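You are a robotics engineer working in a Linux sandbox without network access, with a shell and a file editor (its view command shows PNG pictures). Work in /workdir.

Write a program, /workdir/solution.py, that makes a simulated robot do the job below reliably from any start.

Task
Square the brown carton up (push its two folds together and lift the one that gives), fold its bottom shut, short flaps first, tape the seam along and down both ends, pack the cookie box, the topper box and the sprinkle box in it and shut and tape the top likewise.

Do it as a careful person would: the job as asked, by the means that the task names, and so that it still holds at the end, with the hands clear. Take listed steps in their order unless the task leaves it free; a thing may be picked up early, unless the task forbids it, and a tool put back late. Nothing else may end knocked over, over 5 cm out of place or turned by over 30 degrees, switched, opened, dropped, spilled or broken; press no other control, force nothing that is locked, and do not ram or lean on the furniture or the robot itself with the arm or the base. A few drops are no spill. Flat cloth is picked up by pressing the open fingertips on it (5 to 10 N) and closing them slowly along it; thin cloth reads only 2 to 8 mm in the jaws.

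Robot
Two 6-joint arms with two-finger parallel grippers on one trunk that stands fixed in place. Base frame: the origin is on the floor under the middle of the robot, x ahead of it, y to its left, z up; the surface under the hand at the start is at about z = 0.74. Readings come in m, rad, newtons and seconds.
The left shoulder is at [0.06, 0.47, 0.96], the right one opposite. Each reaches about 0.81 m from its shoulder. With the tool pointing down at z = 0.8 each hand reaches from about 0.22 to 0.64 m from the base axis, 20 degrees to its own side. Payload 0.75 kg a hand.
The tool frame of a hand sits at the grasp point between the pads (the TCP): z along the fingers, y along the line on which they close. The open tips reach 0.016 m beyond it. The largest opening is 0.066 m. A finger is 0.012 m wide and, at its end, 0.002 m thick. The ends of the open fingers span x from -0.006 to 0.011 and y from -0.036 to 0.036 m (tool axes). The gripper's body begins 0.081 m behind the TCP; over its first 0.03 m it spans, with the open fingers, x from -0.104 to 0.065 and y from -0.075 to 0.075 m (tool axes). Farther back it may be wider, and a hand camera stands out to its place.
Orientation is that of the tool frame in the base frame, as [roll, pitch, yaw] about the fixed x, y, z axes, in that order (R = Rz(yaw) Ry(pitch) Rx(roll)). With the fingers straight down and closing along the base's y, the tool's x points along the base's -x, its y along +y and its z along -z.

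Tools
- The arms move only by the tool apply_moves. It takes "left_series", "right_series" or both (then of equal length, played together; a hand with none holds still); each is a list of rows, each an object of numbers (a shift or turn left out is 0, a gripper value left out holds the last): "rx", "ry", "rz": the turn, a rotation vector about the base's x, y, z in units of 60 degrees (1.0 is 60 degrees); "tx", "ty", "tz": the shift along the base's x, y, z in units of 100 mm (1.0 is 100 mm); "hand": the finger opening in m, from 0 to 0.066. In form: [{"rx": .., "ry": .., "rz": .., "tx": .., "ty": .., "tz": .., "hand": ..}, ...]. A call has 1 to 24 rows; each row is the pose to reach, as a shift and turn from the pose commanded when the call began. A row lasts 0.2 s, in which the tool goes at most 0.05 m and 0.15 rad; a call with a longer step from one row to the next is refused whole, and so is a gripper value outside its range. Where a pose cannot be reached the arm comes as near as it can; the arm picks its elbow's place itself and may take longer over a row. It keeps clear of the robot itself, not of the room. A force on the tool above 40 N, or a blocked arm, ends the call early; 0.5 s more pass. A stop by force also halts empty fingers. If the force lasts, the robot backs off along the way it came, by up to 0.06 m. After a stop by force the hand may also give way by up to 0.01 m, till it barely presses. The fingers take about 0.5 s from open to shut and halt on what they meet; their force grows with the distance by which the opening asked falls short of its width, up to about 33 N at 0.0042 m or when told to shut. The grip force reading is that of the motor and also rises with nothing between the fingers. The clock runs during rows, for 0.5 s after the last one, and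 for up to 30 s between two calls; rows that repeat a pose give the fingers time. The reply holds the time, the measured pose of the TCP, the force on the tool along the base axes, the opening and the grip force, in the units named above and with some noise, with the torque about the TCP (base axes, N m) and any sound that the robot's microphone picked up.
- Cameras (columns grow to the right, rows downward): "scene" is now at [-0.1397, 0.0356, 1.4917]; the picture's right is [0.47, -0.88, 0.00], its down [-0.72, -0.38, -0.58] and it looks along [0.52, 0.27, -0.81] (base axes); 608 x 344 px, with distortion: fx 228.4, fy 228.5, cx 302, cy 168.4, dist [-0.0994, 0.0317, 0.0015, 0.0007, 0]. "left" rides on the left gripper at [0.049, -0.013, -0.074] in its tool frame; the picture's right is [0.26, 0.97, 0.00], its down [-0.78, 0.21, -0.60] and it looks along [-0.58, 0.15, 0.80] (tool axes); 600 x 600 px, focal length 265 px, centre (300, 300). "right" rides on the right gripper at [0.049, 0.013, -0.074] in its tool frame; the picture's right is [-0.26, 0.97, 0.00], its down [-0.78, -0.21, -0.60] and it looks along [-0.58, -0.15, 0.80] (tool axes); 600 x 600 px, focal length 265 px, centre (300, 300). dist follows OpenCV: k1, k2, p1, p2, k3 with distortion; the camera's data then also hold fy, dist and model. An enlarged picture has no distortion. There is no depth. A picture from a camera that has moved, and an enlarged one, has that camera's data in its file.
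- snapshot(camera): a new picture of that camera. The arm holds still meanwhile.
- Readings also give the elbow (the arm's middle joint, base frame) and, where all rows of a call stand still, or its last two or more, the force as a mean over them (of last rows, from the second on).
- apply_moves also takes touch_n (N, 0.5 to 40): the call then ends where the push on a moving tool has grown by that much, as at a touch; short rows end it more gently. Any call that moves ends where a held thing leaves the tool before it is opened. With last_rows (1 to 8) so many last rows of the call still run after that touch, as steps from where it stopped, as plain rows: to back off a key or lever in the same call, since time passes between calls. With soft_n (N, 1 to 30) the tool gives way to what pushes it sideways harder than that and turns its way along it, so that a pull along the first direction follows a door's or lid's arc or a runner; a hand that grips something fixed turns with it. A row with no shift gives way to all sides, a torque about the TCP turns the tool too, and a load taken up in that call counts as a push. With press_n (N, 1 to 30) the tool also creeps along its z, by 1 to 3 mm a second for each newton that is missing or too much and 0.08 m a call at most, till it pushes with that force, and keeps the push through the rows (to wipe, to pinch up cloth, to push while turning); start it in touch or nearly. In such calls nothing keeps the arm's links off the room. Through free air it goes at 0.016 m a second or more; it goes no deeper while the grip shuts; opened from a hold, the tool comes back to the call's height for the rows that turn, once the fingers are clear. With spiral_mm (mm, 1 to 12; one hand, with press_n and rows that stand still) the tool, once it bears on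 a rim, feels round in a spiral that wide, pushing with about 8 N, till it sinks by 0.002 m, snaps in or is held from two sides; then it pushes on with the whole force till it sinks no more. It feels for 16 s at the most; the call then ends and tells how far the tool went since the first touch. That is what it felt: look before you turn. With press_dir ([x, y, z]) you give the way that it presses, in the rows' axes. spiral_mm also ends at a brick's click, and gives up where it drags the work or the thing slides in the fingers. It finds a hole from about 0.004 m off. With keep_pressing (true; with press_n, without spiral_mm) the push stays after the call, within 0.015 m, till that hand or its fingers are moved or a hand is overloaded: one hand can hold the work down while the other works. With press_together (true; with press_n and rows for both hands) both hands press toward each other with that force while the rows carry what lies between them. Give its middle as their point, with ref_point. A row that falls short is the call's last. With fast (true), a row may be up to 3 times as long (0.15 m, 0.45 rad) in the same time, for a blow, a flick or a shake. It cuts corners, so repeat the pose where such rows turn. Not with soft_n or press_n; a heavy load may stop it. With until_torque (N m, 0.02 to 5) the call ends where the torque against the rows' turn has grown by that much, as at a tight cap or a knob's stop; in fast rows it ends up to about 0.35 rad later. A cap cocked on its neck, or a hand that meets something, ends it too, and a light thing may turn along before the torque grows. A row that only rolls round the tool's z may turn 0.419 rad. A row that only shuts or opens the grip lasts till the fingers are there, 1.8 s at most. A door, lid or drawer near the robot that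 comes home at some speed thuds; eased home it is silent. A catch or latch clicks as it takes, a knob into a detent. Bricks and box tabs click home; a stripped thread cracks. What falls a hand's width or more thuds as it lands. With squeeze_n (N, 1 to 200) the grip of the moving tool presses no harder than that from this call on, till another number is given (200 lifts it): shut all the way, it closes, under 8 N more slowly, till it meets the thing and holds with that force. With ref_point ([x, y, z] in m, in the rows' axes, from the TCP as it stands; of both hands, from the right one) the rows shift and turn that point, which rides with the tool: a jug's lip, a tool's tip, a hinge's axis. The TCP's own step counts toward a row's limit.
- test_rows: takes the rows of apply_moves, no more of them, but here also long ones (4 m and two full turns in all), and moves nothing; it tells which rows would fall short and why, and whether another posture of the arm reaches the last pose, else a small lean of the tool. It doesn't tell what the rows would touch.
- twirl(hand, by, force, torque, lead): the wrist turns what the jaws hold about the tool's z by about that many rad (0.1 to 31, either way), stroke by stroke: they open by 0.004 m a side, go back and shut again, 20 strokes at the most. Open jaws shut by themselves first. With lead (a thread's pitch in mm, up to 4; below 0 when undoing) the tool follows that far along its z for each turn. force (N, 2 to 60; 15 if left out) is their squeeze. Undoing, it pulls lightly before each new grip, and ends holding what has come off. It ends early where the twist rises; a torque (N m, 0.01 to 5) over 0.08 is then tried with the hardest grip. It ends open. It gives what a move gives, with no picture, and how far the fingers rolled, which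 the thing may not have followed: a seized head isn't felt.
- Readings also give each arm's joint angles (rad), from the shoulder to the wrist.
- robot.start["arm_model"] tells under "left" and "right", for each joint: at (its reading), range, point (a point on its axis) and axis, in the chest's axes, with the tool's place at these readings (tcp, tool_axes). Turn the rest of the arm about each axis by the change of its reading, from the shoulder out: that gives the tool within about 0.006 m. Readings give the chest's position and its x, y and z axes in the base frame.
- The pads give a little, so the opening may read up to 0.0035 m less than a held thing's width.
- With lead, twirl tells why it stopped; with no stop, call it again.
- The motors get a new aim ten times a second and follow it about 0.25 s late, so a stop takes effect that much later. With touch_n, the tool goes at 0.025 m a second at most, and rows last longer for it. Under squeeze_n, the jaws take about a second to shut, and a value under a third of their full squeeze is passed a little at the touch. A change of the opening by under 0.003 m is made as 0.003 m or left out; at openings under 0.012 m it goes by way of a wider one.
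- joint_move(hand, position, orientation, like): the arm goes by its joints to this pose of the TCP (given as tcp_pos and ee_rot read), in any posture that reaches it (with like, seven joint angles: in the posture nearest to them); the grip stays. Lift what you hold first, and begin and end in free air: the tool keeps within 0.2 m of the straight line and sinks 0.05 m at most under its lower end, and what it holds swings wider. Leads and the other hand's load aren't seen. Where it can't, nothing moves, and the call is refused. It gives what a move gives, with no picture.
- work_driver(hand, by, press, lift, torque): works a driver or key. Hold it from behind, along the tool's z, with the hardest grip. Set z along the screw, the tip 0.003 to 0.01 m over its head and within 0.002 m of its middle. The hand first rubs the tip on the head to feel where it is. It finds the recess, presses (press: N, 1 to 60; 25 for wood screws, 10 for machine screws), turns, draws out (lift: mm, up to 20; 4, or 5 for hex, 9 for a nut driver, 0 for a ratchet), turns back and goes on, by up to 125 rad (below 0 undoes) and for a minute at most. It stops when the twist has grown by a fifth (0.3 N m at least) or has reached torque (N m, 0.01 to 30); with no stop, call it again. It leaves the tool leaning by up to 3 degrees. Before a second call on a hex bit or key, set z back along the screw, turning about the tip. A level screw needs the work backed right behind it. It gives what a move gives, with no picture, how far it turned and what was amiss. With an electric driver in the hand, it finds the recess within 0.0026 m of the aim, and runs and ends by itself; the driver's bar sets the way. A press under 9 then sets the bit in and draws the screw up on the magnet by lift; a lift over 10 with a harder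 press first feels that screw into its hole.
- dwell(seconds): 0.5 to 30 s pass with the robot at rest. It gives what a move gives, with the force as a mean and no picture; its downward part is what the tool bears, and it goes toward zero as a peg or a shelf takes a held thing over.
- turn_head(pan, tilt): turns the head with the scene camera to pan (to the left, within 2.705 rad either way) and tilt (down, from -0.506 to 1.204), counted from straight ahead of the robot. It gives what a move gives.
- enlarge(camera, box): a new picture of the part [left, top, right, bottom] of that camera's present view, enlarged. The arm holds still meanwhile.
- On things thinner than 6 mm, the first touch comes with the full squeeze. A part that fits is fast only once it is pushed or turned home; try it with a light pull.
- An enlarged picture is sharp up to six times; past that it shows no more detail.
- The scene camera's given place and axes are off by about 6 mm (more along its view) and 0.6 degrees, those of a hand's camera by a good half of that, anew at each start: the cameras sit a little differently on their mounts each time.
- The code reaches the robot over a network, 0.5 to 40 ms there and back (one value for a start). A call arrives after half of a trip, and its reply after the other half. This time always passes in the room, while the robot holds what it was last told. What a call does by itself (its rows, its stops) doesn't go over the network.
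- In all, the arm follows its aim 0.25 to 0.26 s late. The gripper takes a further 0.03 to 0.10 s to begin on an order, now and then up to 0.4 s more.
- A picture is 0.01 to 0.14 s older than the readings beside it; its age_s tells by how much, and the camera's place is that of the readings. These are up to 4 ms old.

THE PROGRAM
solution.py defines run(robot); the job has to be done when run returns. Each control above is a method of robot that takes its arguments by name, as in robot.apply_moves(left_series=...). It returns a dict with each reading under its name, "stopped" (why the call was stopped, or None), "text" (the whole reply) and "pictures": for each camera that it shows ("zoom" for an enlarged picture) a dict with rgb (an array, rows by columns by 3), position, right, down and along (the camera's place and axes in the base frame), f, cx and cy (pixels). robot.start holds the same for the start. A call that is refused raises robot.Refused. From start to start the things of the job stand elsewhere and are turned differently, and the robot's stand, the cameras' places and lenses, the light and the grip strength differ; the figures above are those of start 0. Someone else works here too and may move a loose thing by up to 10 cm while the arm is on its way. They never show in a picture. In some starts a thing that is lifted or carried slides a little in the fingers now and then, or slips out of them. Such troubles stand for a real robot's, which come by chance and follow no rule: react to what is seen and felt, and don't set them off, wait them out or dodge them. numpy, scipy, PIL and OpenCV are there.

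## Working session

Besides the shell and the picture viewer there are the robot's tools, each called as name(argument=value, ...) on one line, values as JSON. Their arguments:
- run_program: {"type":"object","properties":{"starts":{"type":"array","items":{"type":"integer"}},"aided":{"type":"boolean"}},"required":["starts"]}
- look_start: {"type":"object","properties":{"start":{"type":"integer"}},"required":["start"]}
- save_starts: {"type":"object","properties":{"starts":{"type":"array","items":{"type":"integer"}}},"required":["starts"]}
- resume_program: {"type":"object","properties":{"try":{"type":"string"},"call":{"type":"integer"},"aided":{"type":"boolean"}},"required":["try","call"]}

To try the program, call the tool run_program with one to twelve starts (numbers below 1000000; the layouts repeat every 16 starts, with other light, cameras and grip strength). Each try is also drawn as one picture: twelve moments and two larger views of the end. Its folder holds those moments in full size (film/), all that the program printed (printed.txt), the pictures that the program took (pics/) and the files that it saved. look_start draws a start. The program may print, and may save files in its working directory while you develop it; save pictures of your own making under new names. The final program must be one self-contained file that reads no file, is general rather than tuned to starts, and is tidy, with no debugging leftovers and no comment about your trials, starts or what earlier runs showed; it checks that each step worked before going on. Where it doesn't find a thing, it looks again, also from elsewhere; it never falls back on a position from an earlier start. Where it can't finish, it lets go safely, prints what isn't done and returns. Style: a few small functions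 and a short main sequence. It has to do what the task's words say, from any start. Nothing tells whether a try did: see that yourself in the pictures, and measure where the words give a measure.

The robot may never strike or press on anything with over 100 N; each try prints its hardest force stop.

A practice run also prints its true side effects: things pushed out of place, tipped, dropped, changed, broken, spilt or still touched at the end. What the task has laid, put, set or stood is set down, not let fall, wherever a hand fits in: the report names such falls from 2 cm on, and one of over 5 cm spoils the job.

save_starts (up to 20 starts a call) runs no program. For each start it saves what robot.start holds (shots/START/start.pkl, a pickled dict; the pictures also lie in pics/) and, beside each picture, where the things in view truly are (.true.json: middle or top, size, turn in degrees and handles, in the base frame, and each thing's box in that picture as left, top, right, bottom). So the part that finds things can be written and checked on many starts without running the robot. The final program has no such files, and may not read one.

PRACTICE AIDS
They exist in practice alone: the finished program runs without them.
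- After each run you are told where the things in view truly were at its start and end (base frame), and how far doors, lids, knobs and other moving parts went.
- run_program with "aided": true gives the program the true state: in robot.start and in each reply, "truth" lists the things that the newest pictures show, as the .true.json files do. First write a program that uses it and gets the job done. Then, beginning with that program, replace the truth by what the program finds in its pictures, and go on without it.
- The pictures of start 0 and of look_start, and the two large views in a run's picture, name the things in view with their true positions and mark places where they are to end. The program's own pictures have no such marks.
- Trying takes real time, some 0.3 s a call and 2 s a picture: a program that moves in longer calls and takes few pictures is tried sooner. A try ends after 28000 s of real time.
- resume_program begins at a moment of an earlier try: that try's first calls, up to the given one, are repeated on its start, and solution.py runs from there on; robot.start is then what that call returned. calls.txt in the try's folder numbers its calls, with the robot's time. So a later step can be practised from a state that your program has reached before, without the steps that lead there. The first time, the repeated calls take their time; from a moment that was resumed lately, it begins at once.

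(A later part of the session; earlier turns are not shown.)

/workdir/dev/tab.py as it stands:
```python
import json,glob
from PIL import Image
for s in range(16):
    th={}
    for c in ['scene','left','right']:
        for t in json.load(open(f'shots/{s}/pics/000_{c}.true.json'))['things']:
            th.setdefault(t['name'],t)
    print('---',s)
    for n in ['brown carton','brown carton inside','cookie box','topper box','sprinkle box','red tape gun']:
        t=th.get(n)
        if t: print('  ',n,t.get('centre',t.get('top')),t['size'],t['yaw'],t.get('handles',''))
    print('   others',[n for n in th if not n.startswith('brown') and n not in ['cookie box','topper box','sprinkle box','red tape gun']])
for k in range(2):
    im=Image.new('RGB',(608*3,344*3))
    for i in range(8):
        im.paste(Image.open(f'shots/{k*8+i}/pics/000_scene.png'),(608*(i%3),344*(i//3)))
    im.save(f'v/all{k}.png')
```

View /workdir/v/a.png

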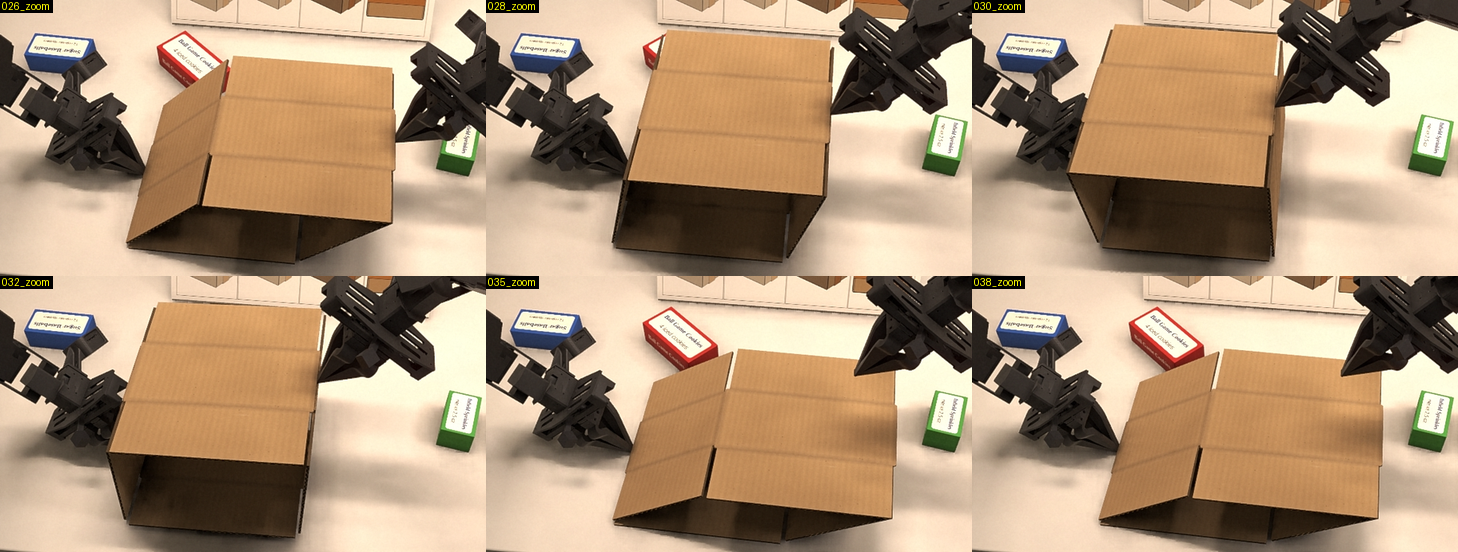

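```bash
cd /workdir; cat dev/lib.py; cat solution.py; ls runs st dev
```

```text
import numpy as np, time, pickle, cv2
from scipy.spatial.transform import Rotation as Rot
np.set_printoptions(precision=4,suppress=True,linewidth=170)
A=lambda *v: np.array(v if len(v)>1 else v[0],float)
X,Y,Z=np.eye(3)
rad=np.radians; deg=np.degrees
def unit(v): v=np.array(v,float); return v/np.linalg.norm(v)
def rot(axis,d): return Rot.from_rotvec(unit(axis)*rad(d)).as_matrix()
def rv(R): return Rot.from_matrix(R).as_rotvec()
def frame(z,y=None,x=None):
    z=unit(z)
    if y is not None: y=A(y); y=unit(y-z*(y@z)); x=np.cross(y,z)
    else: x=A(x); x=unit(x-z*(x@z)); y=np.cross(z,x)
    return np.column_stack([x,y,z])
DOWN=frame(-Z,Y)
SH={'left':A(.06,.47,.96),'right':A(.06,-.47,.96)}
L1,L2,L3,OFF=.3059,.3,.1997,.1974
LIM=A([[-3.054,3.054],[-1.815,1.2217],[.035,3.107],[-3.054,3.054],[-1.8326,2.199],[-3.054,3.054]])
def Ry(a): return rot(Y,deg(a)) if a else np.eye(3)
def Rz(a): return rot(Z,deg(a)) if a else np.eye(3)
def fk(h,q):
    q=list(q); 
    if len(q)==7: del q[2]
    s=-1 if h=='left' else 1
    R=Rz(s*q[0]); e=SH[h]+R@Ry(q[1]+OFF)@Z*L1
    R=R@Ry(q[1]+q[2]); w=e+R@Z*L2
    R=R@Rz(s*q[3])@Ry(q[4])@Rz(s*q[5])
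    return w+R@Z*L3,R,e,w
def ik(h,p,R,flip=False):
    s=-1 if h=='left' else 1
    w=p-R[:,2]*L3-SH[h]; a=np.arctan2(w[1],w[0]); r=np.hypot(w[0],w[1]); d=np.hypot(r,w[2])
    if d>L1+L2-1e-4: return None
    b=np.arctan2(r,w[2]); u=b-np.arccos((L1*L1+d*d-L2*L2)/(2*L1*d)); f=b+np.arccos((L2*L2+d*d-L1*L1)/(2*L2*d))
    M=(Rz(a)@Ry(f)).T@R
    q4=np.arccos(np.clip(M[2,2],-1,1)); q3=np.arctan2(M[1,2],M[0,2]); q5=np.arctan2(M[2,1],-M[2,0])
    if flip: q4=-q4; q3-=np.pi*np.sign(q3); q5-=np.pi*np.sign(q5)
    return A(s*a,u-OFF,f-u+OFF,s*q3,q4,s*q5)
def margin(h,p,R):
    q=ik(h,p,R)
    if q is None: return -1
    return min((q-LIM[:,0]).min(),(LIM[:,1]-q).min())
def proj(c,P):
    d=np.asarray(P,float)-c['position']; z=d@c['along']; x=d@c['right']/z; y=d@c['down']/z
    if 'dist' in c:
        k1,k2,p1,p2,k3=c['dist']; r2=x*x+y*y; g=1+k1*r2+k2*r2*r2+k3*r2**3
        x,y=x*g+2*p1*x*y+p2*(r2+2*x*x),y*g+p1*(r2+2*y*y)+2*p2*x*y
    return np.stack([c['cx']+c['f']*x,c['cy']+c.get('fy',c['f'])*y],-1)
def sag(h,q):
    s=-1 if h=='left' else 1
    u=q[1]+OFF; f=q[1]+q[2]; a=s*q[3]; sf,cf=np.sin(f),np.cos(f)
    t=sf*np.cos(q[4])+cf*np.sin(q[4])*np.cos(a)
    g=A(0,.0162*np.sin(u)+.0118*sf+.002*t,.0072*sf+.0156*t,0,0,0)
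    return g,A(.0037,0,.0059,.0031,.0032,.009)+.63*np.abs(g)
KJ=A(90,300,250,40,70,20)
def jac(h,q):
    J=np.zeros((6,6)); p,R,_,_=fk(h,q)
    for i in range(6):
        d=np.zeros(6); d[i]=1e-5; p2,R2,_,_=fk(h,q+d); J[:3,i]=(p2-p)/1e-5; J[3:,i]=rv(R2@R.T)/1e-5
    return J
def turnby(v): return Rot.from_rotvec(v).as_matrix()
class Bot:
    def __init__(s,robot,state=None):
        s.robot=robot; s.r=s.last=robot.start; s.n=0; s.t0=time.time(); s.cmd={}; s.aim={}; s.lean={}; s.q={}; s.scene=None; s.log=[]; s.push={h:np.zeros(3) for h in SH}
        for h in SH:
            s.sync(h); s.aim[h]=(s.pose(h)[0]+A(0,0,.006 if h=='left' else .011),DOWN)
        if state: s.__dict__.update(pickle.load(open(state,'rb')))
    def save(s,name,**k):
        pickle.dump(dict(cmd=s.cmd,aim=s.aim,lean=s.lean,q=s.q,n=s.n,push=s.push,**k),open(f'/workdir/st/{name}.pkl','wb')); print('SAVED',name,'call',s.n)
    def pose(s,h): return A(s.r[h+'_tcp_pos']),Rot.from_euler('xyz',s.r[h+'_ee_rot']).as_matrix()
    def call(s,name,**k):
        r=getattr(s.robot,name)(**k); s.n+=1
        if 'clock' in r: s.r=r
        s.last=r
        odd={k:v for k,v in r.items() if not k.startswith(('left_','right_','chest','head')) and k not in('truth','pictures','stopped','text','clock') and 'allow a turn' not in k and 'stop' not in k}
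        if odd and name not in('enlarge','snapshot'): print('   !!',s.n,str(odd)[:300])
        return r
    def sync(s,h):
        s.cmd[h]=s.pose(h); s.q[h]=np.delete(s.r[h+'_joint angles'],2); s.lean[h]=np.zeros(6)
        s.aim[h]=s.pose(h); s.push[h]=np.zeros(3)
    def ahead(s,h,p,R,F):
        qs=[q for q in(ik(h,p,R),ik(h,p,R,True)) if q is not None]
        if not qs: print('   ?? out of reach',h,p); return p,R
        q=min(qs,key=lambda q:np.abs(q-s.q[h]).sum())
        if min((q-LIM[:,0]).min(),(LIM[:,1]-q).min())<.02 and not s.warned: print('   ?? limit',h,q); s.warned=True
        s.lean[h]=np.clip(s.lean[h]+(q-s.q[h])/.003,-1,1); s.q[h]=q; g,f=sag(h,q)
        if np.any(F): g=g-jac(h,q)[:3].T@F/KJ
        return fk(h,q-g+f*s.lean[h])[:2]
    def path(s,ways,speed=.15,turn=.55,hold=0,free=True,**kw):
        """ways: {hand:[(p,R,opening)...]} equal counts"""
        hs=list(ways); cur={h:tuple(s.cmd[h])+(s.push[h],) for h in hs}; rows={h:[] for h in hs}; s.warned=False
        for i in range(len(ways[hs[0]])):
            tg={}
            for h in hs:
                w=tuple(ways[h][i])+(None,None,None); tg[h]=(cur[h][0] if w[0] is None else A(w[0]),cur[h][1] if w[1] is None else w[1],w[2],cur[h][2] if w[3] is None else A(w[3]))
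            n=max(1,*[int(np.ceil(max(np.linalg.norm(tg[h][0]-cur[h][0])/min(.042,speed*.2),np.linalg.norm(rv(tg[h][1]@cur[h][1].T))/min(.125,turn*.2),np.linalg.norm(tg[h][3]-cur[h][2])/4)-1e-6)) for h in hs])
            for h in hs:
                v=rv(tg[h][1]@cur[h][1].T)
                for k in range(1,n+1): rows[h].append((cur[h][0]+(tg[h][0]-cur[h][0])*k/n,turnby(v*k/n)@cur[h][1],tg[h][2],cur[h][2]+(tg[h][3]-cur[h][2])*k/n))
                cur[h]=tg[h][:2]+tg[h][3:]
        for h in hs: rows[h]+=[rows[h][-1]]*hold
        N=len(rows[hs[0]])
        for a in range(0,N,23):
            args={}; end={}
            for h in hs:
                p0,R0=pp,RR=s.aim[h]; out=[]
                for p,R,g,F in rows[h][a:a+23]:
                    p,R=s.ahead(h,p,R,F); d=p-pp; v=rv(R@RR.T)
                    pp=pp+d*min(1,.0495/(np.linalg.norm(d)+1e-9)); RR=turnby(v*min(1,.148/(np.linalg.norm(v)+1e-9)))@RR
                    d=dict(zip(['tx','ty','tz','rx','ry','rz'],map(float,[*(pp-p0)*10,*rv(RR@R0.T)/rad(60)])))
                    if g is not None: d['hand']=float(g)
                    out.append(d)
                args[h+'_series']=out; end[h]=pp,RR
            r=s.call('apply_moves',**args,**kw)
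            if r['stopped']:
                print('STOP',r['stopped'][:150])
                for h in hs: s.sync(h)
                return r['stopped']
            for h in hs: s.cmd[h]=rows[h][min(N,a+23)-1][:2]; s.aim[h]=end[h]; s.push[h]=rows[h][min(N,a+23)-1][3]
        for h in hs:
            if free is True or (free and h in free):
                p,R=s.pose(h); s.aim[h]=s.aim[h][0]+.6*(p-s.cmd[h][0]),turnby(.4*rv(R@s.cmd[h][1].T))@s.aim[h][1]
    def go(s,h,p=None,R=None,g=None,F=None,**kw): return s.path({h:[(p,R,g,F)]},**kw)
    def both(s,l,r,**kw): return s.path({'left':[l],'right':[r]},**kw)
    def by(s,h,d,**kw): return s.go(h,s.cmd[h][0]+A(d),**kw)
    def grip(s,h,g,**kw): return s.go(h,g=g,**kw)
    def show(s,tag='',hs=('left','right')):
        s.log.append((tag,dict(s.aim),dict(s.push),{k:v for k,v in s.r.items() if k not in('pictures','truth','text')})); pickle.dump(s.log,open('log.pkl','wb'))
        o=f'[{s.n} t={s.r["clock"]:.0f} rt={time.time()-s.t0:.0f}] {tag}'
        for h in hs:
            p,R=s.pose(h); o+=f' | {h[0]} p={p.round(3)} e={np.round((p-s.cmd[h][0])*1000).astype(int)} r={np.round(deg(rv(R@s.cmd[h][1].T))).astype(int)} F={A(s.r[h+"_ft_force"]).round().astype(int)} w={s.r[h+"_grip_width"]*1000:.1f}'
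        for k in s.r:
            if 'sound' in k or 'hear' in k: o+=f' {k}={s.r[k]}'
        print(o)
    def snap(s,cam='scene'): return s.call('snapshot',camera=cam)['pictures'][cam]
    def zoom(s,P,half,cam='scene',c=None):
        if c is None:
            if cam=='scene' and getattr(s,'scene',None) is not None: c=s.scene
            else: c=s.snap(cam)
        if cam=='scene': s.scene=c
        u,v=proj(c,P); h=half*c['f']/((A(P)-c['position'])@c['along']); H,W=c['rgb'].shape[:2]; w=h*W/H
        return s.call('enlarge',camera=cam,box=[int(max(0,u-w)),int(max(0,v-h)),int(min(W,u+w)),int(min(H,v+h))])['pictures']['zoom']
    def head(s,pan,tilt): s.call('turn_head',pan=pan,tilt=tilt); s.scene=None
    def truth(s): return {t['name'].replace('brown carton','c'):t for t in s.last.get('truth',[])}
    def angles(s,tag=''):
        T=s.truth(); print('   ',tag,' '.join(sorted(k[2].upper()*(k[2:6]=='back')+k[2]*(k[2:6]!='back')+k.split()[2][0]+'=%.0f'%t['now'] for k,t in T.items() if 'now' in t)),[(T[k].get('centre',T[k].get('top')),T[k]['yaw'],T[k].get('tilt')) for k in ('c','c inside') if k in T])

TIP=A(0,0,.016)
def tip(p,R,t=TIP): return (A(p)-R@t,R)

def camtool(h):
    s=1 if h=='right' else -1
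    return A(.049,s*.013,-.074)
import sys; sys.path.insert(0,'/workdir/dev')
from lib import *
def run(robot):
    b=Bot(robot,'/workdir/st/open25.pkl'); zl,zr=b.zl,b.zr
    C=A(.423,.1,.82); x=.423; yl=.25; yr=-.12
    def look(tag): b.show(tag); b.zoom(C,.17); b.angles()
    RL=rot(X,-45)@DOWN; RR=rot(X,40)@DOWN
    P=lambda y,z,R:tip((x,y,z),R)
    def arc(*As):
        W=[];V=[]
        for a,F in As:
            t=rad(a); V.append((None,None,None,(0,-F,0))); W.append(P(yr+.002+.15*(1-np.cos(t)),zr-.005+.15*np.sin(t),RR)+(None,(0,F,0)))
        b.path({'left':V,'right':W},speed=.06,free=False); look(f'arc{a}')
    arc((35,5),(45,3)); arc((55,2),(65,1),(75,0)); arc((85,0),(95,0)); b.save('open95',zl=zl,zr=zr)
    b.by('right',(0,-.02,.02),free=False); look('back')
    b.by('right',(0,-.06,.02),free=False); look('back')
    b.call('dwell',seconds=5); look('later')
dev:
__pycache__
id1.py
id2.py
id3.py
lib.py
mont.py
ov1.py
p.sh
tab.py

runs:
002_start1
003_start8
004_start11
005_start11
006_start11
007_start11
007_start27
007_start8
008_start8
009_start11
010_start11
011_start11
012_start11

st:
open25.pkl
open95.pkl
```

View /workdir/start0/pics/000_scene.png

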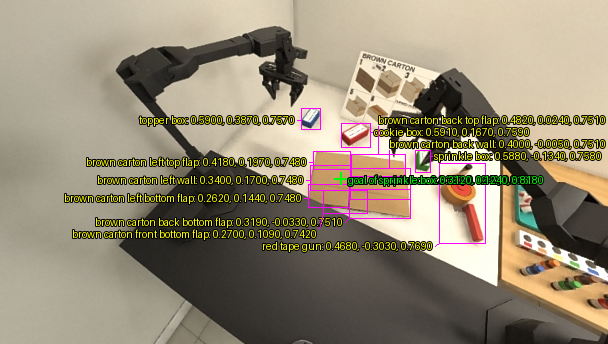

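```bash
cd /workdir; cat runs/012_start11/calls.txt | cut -c1-150; cat runs/012_start11/printed.txt; ls runs/012_start11/pics runs/012_start11/film; cat shots/11/pics/000_scene.true.json | head -c 6000; python dev/tab.py
```

```text
1 1.1 s turn_head
2 3.5 s apply_moves
3 4.6 s apply_moves
4 5.4 s apply_moves
5 6.1 s apply_moves
6 7.0 s apply_moves
7 8.0 s apply_moves
8 8.0 s snapshot
9 8.0 s enlarge
10 8.0 s snapshot
11 8.0 s enlarge
12 9.0 s apply_moves
13 9.9 s apply_moves
14 10.8 s apply_moves
15 10.9 s snapshot
16 10.9 s enlarge
17 12.0 s apply_moves
18 12.0 s enlarge
19 13.4 s apply_moves
20 13.4 s enlarge
21 15.1 s apply_moves
22 15.2 s snapshot
23 15.2 s enlarge
24 17.5 s apply_moves
25 17.5 s enlarge
26 19.3 s apply_moves
27 19.3 s enlarge
28 20.0 s apply_moves
29 20.0 s enlarge
30 21.2 s apply_moves
31 21.2 s enlarge
32 26.7 s dwell
33 26.7 s enlarge
[21 t=15 rt=5] arc45 | l p=[0.428 0.262 0.756] e=[5 3 1] r=[0 0 1] F=[-3  4  0] w=0.0 | r p=[ 0.429 -0.086  0.862] e=[ 6 -2  3] r=[ 1 -1 -1] F=[ 0 -4 -1] w=0.0
     Bb=0 Bt=0 Bw=135 fb=0 lb=0 lt=0 lw=45 rb=-0 rt=0 rw=45 [([0.424, 0.139, 0.742], -90.0, 0), ([0.382, 0.139, 0.819], -90.0, None)]
[24 t=18 rt=13] arc75 | l p=[0.428 0.262 0.754] e=[5 3 0] r=[0 0 1] F=[-2  3  0] w=0.0 | r p=[ 0.431 -0.019  0.903] e=[ 8 -2  5] r=[ 0  0 -1] F=[-5 -6  4] w=0.0
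     Bb=0 Bt=0 Bw=105 fb=0 lb=0 lt=0 lw=75 rb=-0 rt=0 rw=75 [([0.425, 0.139, 0.742], -89.0, 0), ([0.383, 0.138, 0.819], -89.0, None)]
[26 t=19 rt=19] arc95 | l p=[0.428 0.264 0.754] e=[5 4 0] r=[0 0 1] F=[-1  4 -1] w=0.0 | r p=[0.432 0.031 0.909] e=[ 9 -3  7] r=[ 1 -1 -1] F=[-7 -9  3] w=0.0
     Bb=0 Bt=0 Bw=86 fb=0 ft=0 lb=0 lt=0 lw=94 rb=-0 rt=0 rw=94 [([0.426, 0.138, 0.743], -89.0, 1), ([0.384, 0.137, 0.82], -89.0, None)]
SAVED open95 call 27
[28 t=20 rt=22] back | l p=[0.427 0.262 0.754] e=[4 2 0] r=[0 0 1] F=[-1  1  0] w=0.0 | r p=[0.425 0.014 0.92 ] e=[ 2 -1 -2] r=[0 0 0] F=[5 4 0] w=0.0
     Bb=0 Bt=0 Bw=95 fb=0 lb=0 lt=0 lw=85 rb=-0 rt=0 rw=85 [([0.422, 0.137, 0.747], -91.0, 3), ([0.38, 0.142, 0.824], -91.0, None)]
[30 t=21 rt=25] back | l p=[0.426 0.26  0.755] e=[3 0 0] r=[0 0 0] F=[-1  1  0] w=0.0 | r p=[ 0.423 -0.044  0.94 ] e=[ 0  1 -3] r=[0 0 0] F=[ 5  5 -1] w=0.0
     Bb=0 Bt=0 Bw=147 fb=0 lb=0 lt=0 lw=33 rb=-0 rt=0 rw=33 [([0.421, 0.137, 0.742], -91.0, 0), ([0.379, 0.138, 0.818], -91.0, None)]
[32 t=27 rt=35] later | l p=[0.426 0.259 0.755] e=[3 0 0] r=[0 0 0] F=[0 0 0] w=0.0 | r p=[ 0.423 -0.046  0.94 ] e=[ 0  0 -3] r=[0 0 0] F=[ 5  4 -1] w=0.0
     Bb=0 Bt=0 Bw=147 fb=0 lb=0 lt=0 lw=33 rb=-0 rt=0 rw=33 [([0.421, 0.137, 0.742], -91.0, 0), ([0.379, 0.138, 0.818], -91.0, None)]
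runs/012_start11/film:
00_0s.png
01_5s.png
02_5s.png
03_11s.png
04_11s.png
05_15s.png
06_15s.png
07_21s.png
08_21s.png
09_27s.png
10_27s.png
11_27s.png

runs/012_start11/pics:
023_zoom.json
023_zoom.png
025_scene.json
025_scene.png
026_zoom.json
026_zoom.png
028_zoom.json
028_zoom.png
030_zoom.json
030_zoom.png
032_zoom.json
032_zoom.png
035_zoom.json
035_zoom.png
038_zoom.json
038_zoom.png
{"time_s": 0.0, "things": [{"name": "cookie box", "centre": [0.619, 0.215, 0.759], "size": [0.115, 0.056, 0.038], "yaw": -132.0, "tilt": 0, "foot_top_z": [0.74, 0.778], "box": [245, 102, 276, 131]}, {"name": "brown carton inside", "top": [0.381, 0.14, 0.818], "size": [0.208, 0.138], "yaw": -90.0}, {"name": "topper box", "centre": [0.625, 0.426, 0.757], "size": [0.095, 0.05, 0.034], "yaw": 88.0, "tilt": 0, "foot_top_z": [0.74, 0.774], "box": [193, 105, 221, 122]}, {"name": "sprinkle box", "centre": [0.505, -0.179, 0.758], "size": [0.075, 0.046, 0.036], "yaw": 169.0, "tilt": 0, "foot_top_z": [0.74, 0.776], "box": [357, 131, 375, 155]}, {"name": "brown carton back bottom flap", "centre": [0.337, -0.01, 0.751], "handles": [[0.307, -0.046, 0.751]], "moves": "turns", "axis": [0.0, -1.0, 0.0], "pivot": [0.375, -0.01, 0.751], "now": 0.0, "shut_open": [90.0, 0.0], "box": [283, 170, 351, 194]}, {"name": "brown carton back wall", "centre": [0.423, -0.01, 0.751], "moves": "turns", "axis": [-1.0, 0.0, 0.0], "pivot": [0.423, -0.12, 0.749], "now": 178.0, "shut_open": [90.0, 0.0], "box": [283, 148, 351, 175]}, {"name": "brown carton front bottom flap", "centre": [0.337, 0.14, 0.742], "handles": [[0.307, 0.176, 0.742]], "moves": "turns", "axis": [0.0, 1.0, 0.0], "pivot": [0.375, 0.14, 0.742], "now": 0.0, "shut_open": [90.0, 0.0], "box": [236, 172, 303, 193]}, {"name": "brown carton left bottom flap",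 "centre": [0.341, 0.175, 0.748], "handles": [[0.311, 0.151, 0.749]], "moves": "turns", "axis": [0.0, -1.0, 0.03], "pivot": [0.379, 0.175, 0.748], "now": 0.0, "shut_open": [90.0, 0.0], "box": [236, 168, 283, 190]}, {"name": "brown carton back top flap", "centre": [0.509, -0.01, 0.751], "handles": [[0.539, -0.01, 0.751]], "moves": "turns", "axis": [0.0, 1.0, 0.0], "pivot": [0.471, -0.01, 0.751], "now": 0.0, "shut_open": [90.0, 0.0], "box": [287, 134, 349, 151]}, {"name": "brown carton left wall", "centre": [0.423, 0.175, 0.748], "moves": "turns", "axis": [-1.0, 0.0, 0.0], "pivot": [0.423, 0.1, 0.749], "now": 2.0, "shut_open": [90.0, 0.0], "box": [240, 148, 286, 170]}, {"name": "brown carton front top flap", "centre": [0.509, 0.14, 0.742], "handles": [[0.539, 0.14, 0.742]], "moves": "turns", "axis": [0.0, -1.0, 0.0], "pivot": [0.471, 0.14, 0.742], "now": 0.0, "shut_open": [90.0, 0.0], "box": [249, 131, 289, 149]}, {"name": "brown carton left top flap", "centre": [0.505, 0.175, 0.748], "handles": [[0.535, 0.175, 0.748]], "moves": "turns", "axis": [0.0, 1.0, -0.03], "pivot": [0.467, 0.175, 0.748], "now": 0.0, "shut_open": [90.0, 0.0], "box": [245, 132, 288, 149]}, {"name": "red tape gun", "centre": [0.452, -0.321, 0.769], "size": [0.307, 0.125, 0.058], "yaw": 10.0, "tilt": 0, "foot_top_z": [0.74, 0.798], "handles": [[0.363, -0.354, 0.769]], "box": [386, 129, 434, 197]}]}--- 0
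   brown carton [0.351, 0.137, 0.742] [0.22, 0.096, 0.004] -71.0 
   brown carton inside [0.312, 0.124, 0.818] [0.208, 0.138] -71.0 
   cookie box [0.591, 0.167, 0.759] [0.115, 0.056, 0.038] 154.0 
   topper box [0.59, 0.387, 0.757] [0.095, 0.05, 0.034] -179.0 
   sprinkle box [0.588, -0.134, 0.758] [0.075, 0.046, 0.036] 13.0 
   red tape gun [0.468, -0.303, 0.769] [0.307, 0.125, 0.058] 20.0 [[0.386, -0.351, 0.769]]
   others []
--- 1
   brown carton [0.411, 0.215, 0.742] [0.22, 0.096, 0.004] -117.0 
   brown carton inside [0.374, 0.234, 0.818] [0.208, 0.138] -117.0 
   cookie box [0.343, 0.423, 0.759] [0.115, 0.056, 0.038] 58.0 
   topper box [0.607, 0.373, 0.757] [0.095, 0.05, 0.034] -74.0 
   sprinkle box [0.494, -0.097, 0.758] [0.075, 0.046, 0.036] 51.0 
   red tape gun [0.466, -0.264, 0.769] [0.307, 0.125, 0.058] 9.0 [[0.376, -0.296, 0.769]]
   others []
--- 2
   brown carton [0.452, 0.147, 0.742] [0.22, 0.096, 0.004] -96.0 
   brown carton inside [0.41, 0.152, 0.818] [0.208, 0.138] -96.0 
   cookie box [0.42, 0.376, 0.759] [0.115, 0.056, 0.038] -104.0 
   topper box [0.707, 0.406, 0.757] [0.095, 0.05, 0.034] 91.0 
   sprinkle box [0.695, -0.283, 0.758] [0.075, 0.046, 0.036] 101.0 
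   red tape gun [0.448, -0.285, 0.769] [0.307, 0.125, 0.058] 10.0 [[0.359, -0.318, 0.769]]
   others []
--- 3
   brown carton [0.387, 0.044, 0.742] [0.22, 0.096, 0.004] -95.0 
   brown carton inside [0.345, 0.048, 0.818] [0.208, 0.138] -95.0 
   cookie box [0.31, 0.327, 0.759] [0.115, 0.056, 0.038] -99.0 
   topper box [0.507, 0.229, 0.757] [0.095, 0.05, 0.034] 64.0 
   sprinkle box [0.57, -0.108, 0.758] [0.075, 0.046, 0.036] 128.0 
   red tape gun [0.42, -0.284, 0.769] [0.307, 0.125, 0.058] -1.0 [[0.326, -0.3, 0.769]]
   others ['carton leaflet']
--- 4
   brown carton [0.365, 0.117, 0.742] [0.22, 0.096, 0.004] -62.0 
   brown carton inside [0.328, 0.097, 0.818] [0.208, 0.138] -62.0 
   cookie box [0.338, 0.438, 0.759] [0.115, 0.056, 0.038] -24.0 
   topper box [0.596, 0.213, 0.757] [0.095, 0.05, 0.034] -17.0 
   sprinkle box [0.576, -0.162, 0.758] [0.075, 0.046, 0.036] 57.0 
   red tape gun [0.43, -0.326, 0.769] [0.307, 0.125, 0.058] 14.0 [[0.343, -0.364, 0.769]]
   others []
--- 5
   brown carton [0.426, 0.137, 0.742] [0.22, 0.096, 0.004] -83.0 
   brown carton inside [0.384, 0.132, 0.818] [0.208, 0.138] -83.0 
   cookie box [0.296, 0.398, 0.759] [0.115, 0.056, 0.038] -134.0 
   topper box [0.541, 0.361, 0.757] [0.095, 0.05, 0.034] -118.0 
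   sprinkle box [0.625, -0.099, 0.758] [0.075, 0.046, 0.036] 102.0 
   red tape gun [0.463, -0.319, 0.769] [0.307, 0.125, 0.058] 2.0 [[0.37, -0.341, 0.769]]
   others []
--- 6
   brown carton inside [0.422, 0.075, 0.818] [0.208, 0.138] -98.0 
   cookie box [0.72, 0.322, 0.759] [0.115, 0.056, 0.038] -143.0 
   topper box [0.686, 0.15, 0.757] [0.095, 0.05, 0.034] 50.0 
   sprinkle box [0.633, -0.189, 0.758] [0.075, 0.046, 0.036] 139.0 
   red tape gun [0.532, -0.335, 0.769] [0.307, 0.125, 0.058] 8.0 [[0.441, -0.365, 0.769]]
   others []
--- 7
   brown carton [0.419, 0.026, 0.742] [0.22, 0.096, 0.004] -107.0 
   brown carton inside [0.379, 0.038, 0.818] [0.208, 0.138] -107.0 
   cookie box [0.391, 0.32, 0.759] [0.115, 0.056, 0.038] -148.0 
   topper box [0.512, 0.263, 0.757] [0.095, 0.05, 0.034] 104.0 
   sprinkle box [0.634, -0.058, 0.758] [0.075, 0.046, 0.036] -57.0 
   others []
--- 8
   brown carton [0.423, 0.14, 0.742] [0.22, 0.096, 0.004] -90.0 
   brown carton inside [0.381, 0.14, 0.818] [0.208, 0.138] -90.0 
   cookie box [0.437, 0.342, 0.759] [0.115, 0.056, 0.038] 0.0 
   topper box [0.613, 0.227, 0.757] [0.095, 0.05, 0.034] -118.0 
   sprinkle box [0.621, -0.114, 0.758] [0.075, 0.046, 0.036] -77.0 
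   red tape gun [0.452, -0.321, 0.769] [0.307, 0.125, 0.058] 10.0 [[0.363, -0.354, 0.769]]
   others []
--- 9
   brown carton [0.403, 0.156, 0.742] [0.22, 0.096, 0.004] -79.0 
   brown carton inside [0.362, 0.148, 0.818] [0.208, 0.138] -79.0 
   cookie box [0.357, 0.359, 0.759] [0.115, 0.056, 0.038] -105.0 
   topper box [0.617, 0.263, 0.757] [0.095, 0.05, 0.034] 78.0 
   sprinkle box [0.537, -0.158, 0.758] [0.075, 0.046, 0.036] 6.0 
   red tape gun [0.456, -0.324, 0.769] [0.307, 0.125, 0.058] 4.0 [[0.364, -0.347, 0.769]]
   others []
--- 10
   brown carton [0.392, 0.167, 0.742] [0.22, 0.096, 0.004] 1.0 
   brown carton inside [0.392, 0.125, 0.818] [0.208, 0.138] 1.0 
   cookie box [0.548, 0.383, 0.759] [0.115, 0.056, 0.038] -126.0 
   topper box [0.391, 0.394, 0.757] [0.095, 0.05, 0.034] -60.0 
   sprinkle box [0.55, -0.141, 0.758] [0.075, 0.046, 0.036] 77.0 
   red tape gun [0.445, -0.319, 0.769] [0.307, 0.125, 0.058] 0.0 [[0.352, -0.336, 0.769]]
   others []
--- 11
   brown carton inside [0.381, 0.14, 0.818] [0.208, 0.138] -90.0 
   cookie box [0.619, 0.215, 0.759] [0.115, 0.056, 0.038] -132.0 
   topper box [0.625, 0.426, 0.757] [0.095, 0.05, 0.034] 88.0 
   sprinkle box [0.505, -0.179, 0.758] [0.075, 0.046, 0.036] 169.0 
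   red tape gun [0.452, -0.321, 0.769] [0.307, 0.125, 0.058] 10.0 [[0.363, -0.354, 0.769]]
   others []
--- 12
   brown carton inside [0.441, 0.164, 0.818] [0.208, 0.138] -118.0 
   cookie box [0.378, 0.411, 0.759] [0.115, 0.056, 0.038] -59.0 
   topper box [0.621, 0.363, 0.757] [0.095, 0.05, 0.034] -39.0 
   sprinkle box [0.548, -0.12, 0.758] [0.075, 0.046, 0.036] 45.0 
   red tape gun [0.438, -0.314, 0.769] [0.307, 0.125, 0.058] 18.0 [[0.355, -0.36, 0.769]]
   others []
--- 13
   brown carton [0.324, 0.243, 0.742] [0.22, 0.096, 0.004] -80.0 
   brown carton inside [0.282, 0.236, 0.818] [0.208, 0.138] -80.0 
   cookie box [0.449, 0.414, 0.759] [0.115, 0.056, 0.038] 170.0 
   topper box [0.596, 0.278, 0.757] [0.095, 0.05, 0.034] 12.0 
   sprinkle box [0.572, -0.066, 0.758] [0.075, 0.046, 0.036] -8.0 
   red tape gun [0.412, -0.208, 0.769] [0.307, 0.125, 0.058] 0.0 [[0.319, -0.225, 0.769]]
   others []
--- 14
   brown carton [0.388, 0.118, 0.742] [0.22, 0.096, 0.004] -49.0 
   brown carton inside [0.356, 0.091, 0.818] [0.208, 0.138] -49.0 
   cookie box [0.324, 0.354, 0.759] [0.115, 0.056, 0.038] 106.0 
   topper box [0.671, 0.388, 0.757] [0.095, 0.05, 0.034] -119.0 
   sprinkle box [0.681, -0.229, 0.758] [0.075, 0.046, 0.036] 101.0 
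   red tape gun [0.396, -0.309, 0.769] [0.307, 0.125, 0.058] 25.0 [[0.319, -0.364, 0.769]]
   others []
--- 15
   brown carton [0.444, 0.106, 0.742] [0.22, 0.096, 0.004] -83.0 
   brown carton inside [0.402, 0.101, 0.818] [0.208, 0.138] -83.0 
   cookie box [0.398, 0.349, 0.759] [0.115, 0.056, 0.038] 34.0 
   topper box [0.6, 0.415, 0.757] [0.095, 0.05, 0.034] 54.0 
   sprinkle box [0.659, -0.224, 0.758] [0.075, 0.046, 0.036] 99.0 
   others []
```

```bash
cd /workdir; for d in 002_start1 003_start8 004_start11 005_start11 006_start11 008_start8; do echo $d; ls runs/$d/pics | grep png | tr '\n' ' '; echo; done; ls v; nproc; free -g
```

```text
002_start1
000_left.png 000_right.png 000_scene.png 
003_start8
000_left.png 000_right.png 000_scene.png 003_scene.png 004_zoom.png 005_zoom.png 006_zoom.png 007_right.png 008_zoom.png 
004_start11
000_left.png 000_right.png 000_scene.png 005_right.png 006_zoom.png 010_right.png 011_zoom.png 016_right.png 017_zoom.png 022_right.png 023_zoom.png 028_right.png 029_zoom.png 035_right.png 036_zoom.png 041_right.png 042_zoom.png 
005_start11
000_left.png 000_right.png 000_scene.png 
006_start11
000_left.png 000_right.png 000_scene.png 005_scene.png 006_zoom.png 008_zoom.png 010_zoom.png 012_zoom.png 014_zoom.png 016_zoom.png 019_zoom.png 021_zoom.png 023_zoom.png 026_zoom.png 028_zoom.png 031_zoom.png 
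008_start8
000_left.png 000_right.png 000_scene.png 008_scene.png 009_zoom.png 011_zoom.png 013_zoom.png 015_zoom.png 017_zoom.png 020_zoom.png 022_zoom.png 024_zoom.png 027_zoom.png 029_zoom.png 
a.png
all0.png
all1.png
b.png
t00.png
t01.png
t02.png
t03.png
t04.png
t05.png
t06.png
t07.png
t08.png
t09.png
t10.png
t11.png
t12.png
t13.png
t14.png
t15.png
t16.png
t17.png
t18.png
t19.png
t20.png
t21.png
t22.png
t23.png
t24.png
2
               total        used        free      shared  buff/cache   available
Mem:               3           0           3           0           0           3
Swap:              0           0           0
```

```bash
cd /workdir; cat dev/mont.py; python dev/mont.py v/a.png 3 0.9 runs/004_start11/pics/{006,011,017,023,029,036}_zoom.png
```

```text
import sys
from PIL import Image, ImageDraw
# usage: mont.py out cols scale files...
out,cols,scale=sys.argv[1],int(sys.argv[2]),float(sys.argv[3]); fs=sys.argv[4:]
ims=[Image.open(f).convert('RGB') for f in fs]
ims=[i.resize((int(i.width*scale),int(i.height*scale)),Image.LANCZOS) for i in ims]
w=max(i.width for i in ims)
rows=[ims[k:k+cols] for k in range(0,len(ims),cols)]
H=sum(max(i.height for i in r) for r in rows)
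M=Image.new('RGB',(w*cols,H)); y=0;n=0
for r in rows:
    for k,i in enumerate(r):
        M.paste(i,(k*w,y)); d=ImageDraw.Draw(M); t=fs[n].split('/')[-1][:-4]
        d.rectangle([k*w,y,k*w+6*len(t)+4,y+12],fill='black'); d.text((k*w+2,y),t,fill='yellow'); n+=1
    y+=max(i.height for i in r)
M.save(out)
```

View /workdir/v/a.png

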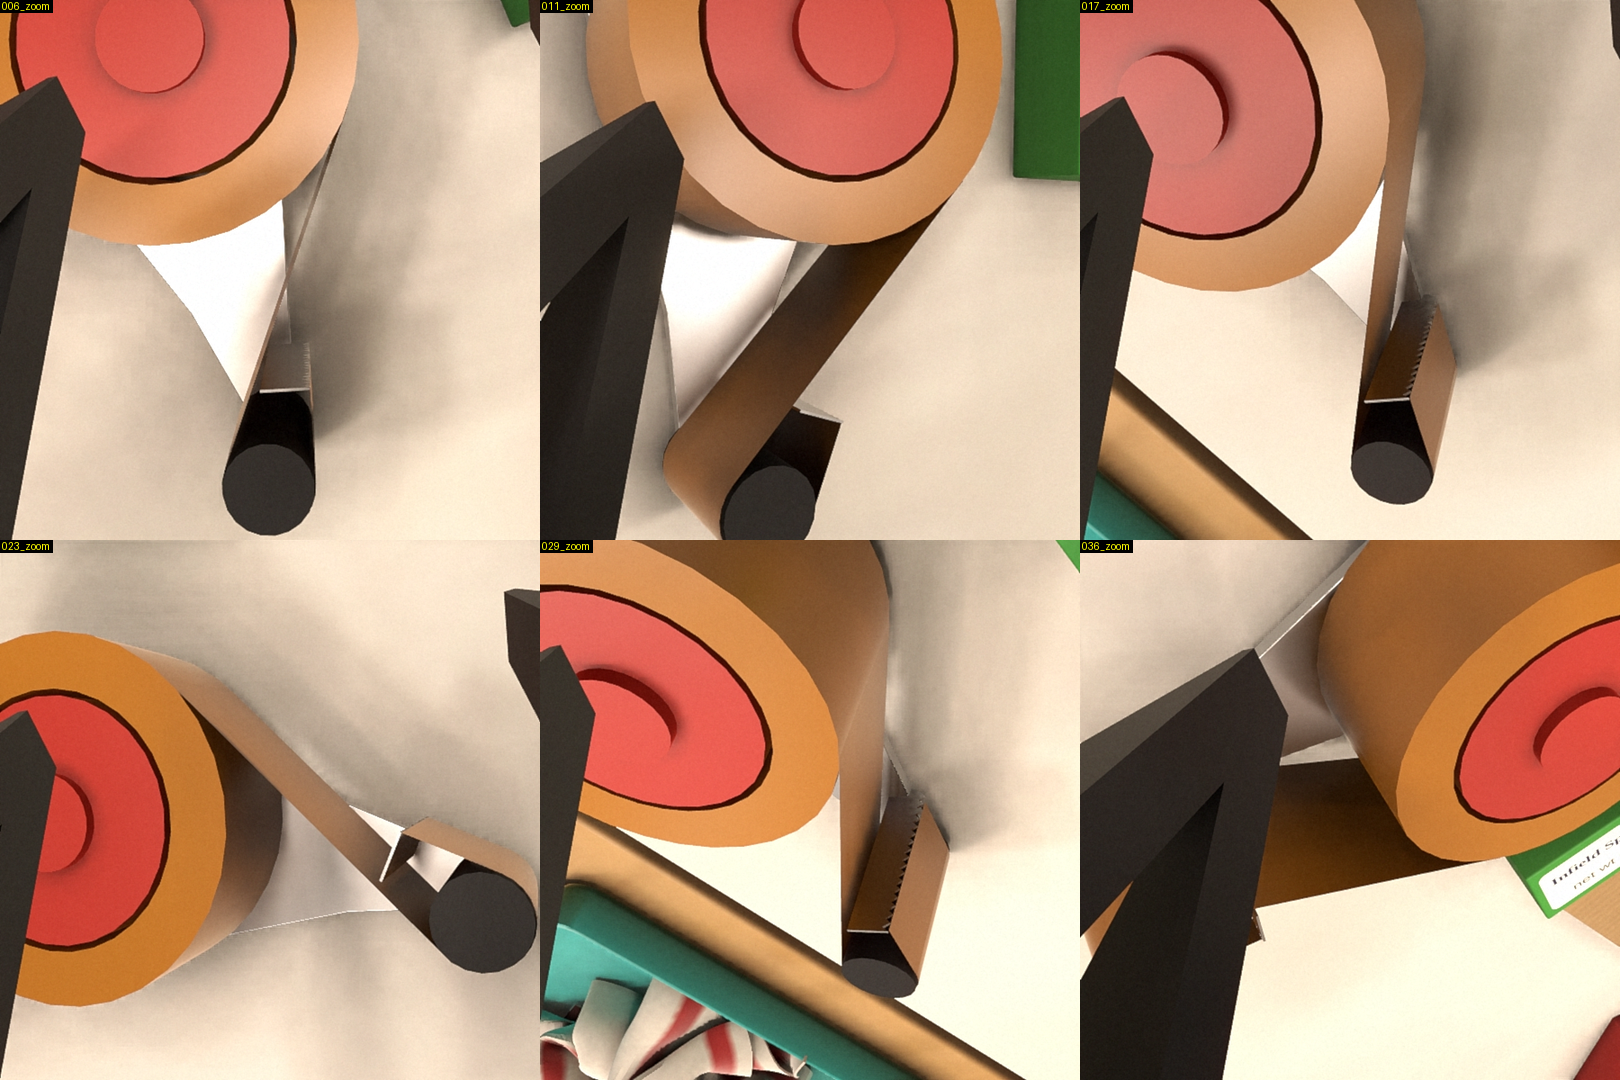

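```bash
cd /workdir; python dev/mont.py v/a.png 2 1.2 runs/003_start8/pics/{004_zoom,005_zoom,006_zoom,008_zoom}.png
```

```text
(no output)
```

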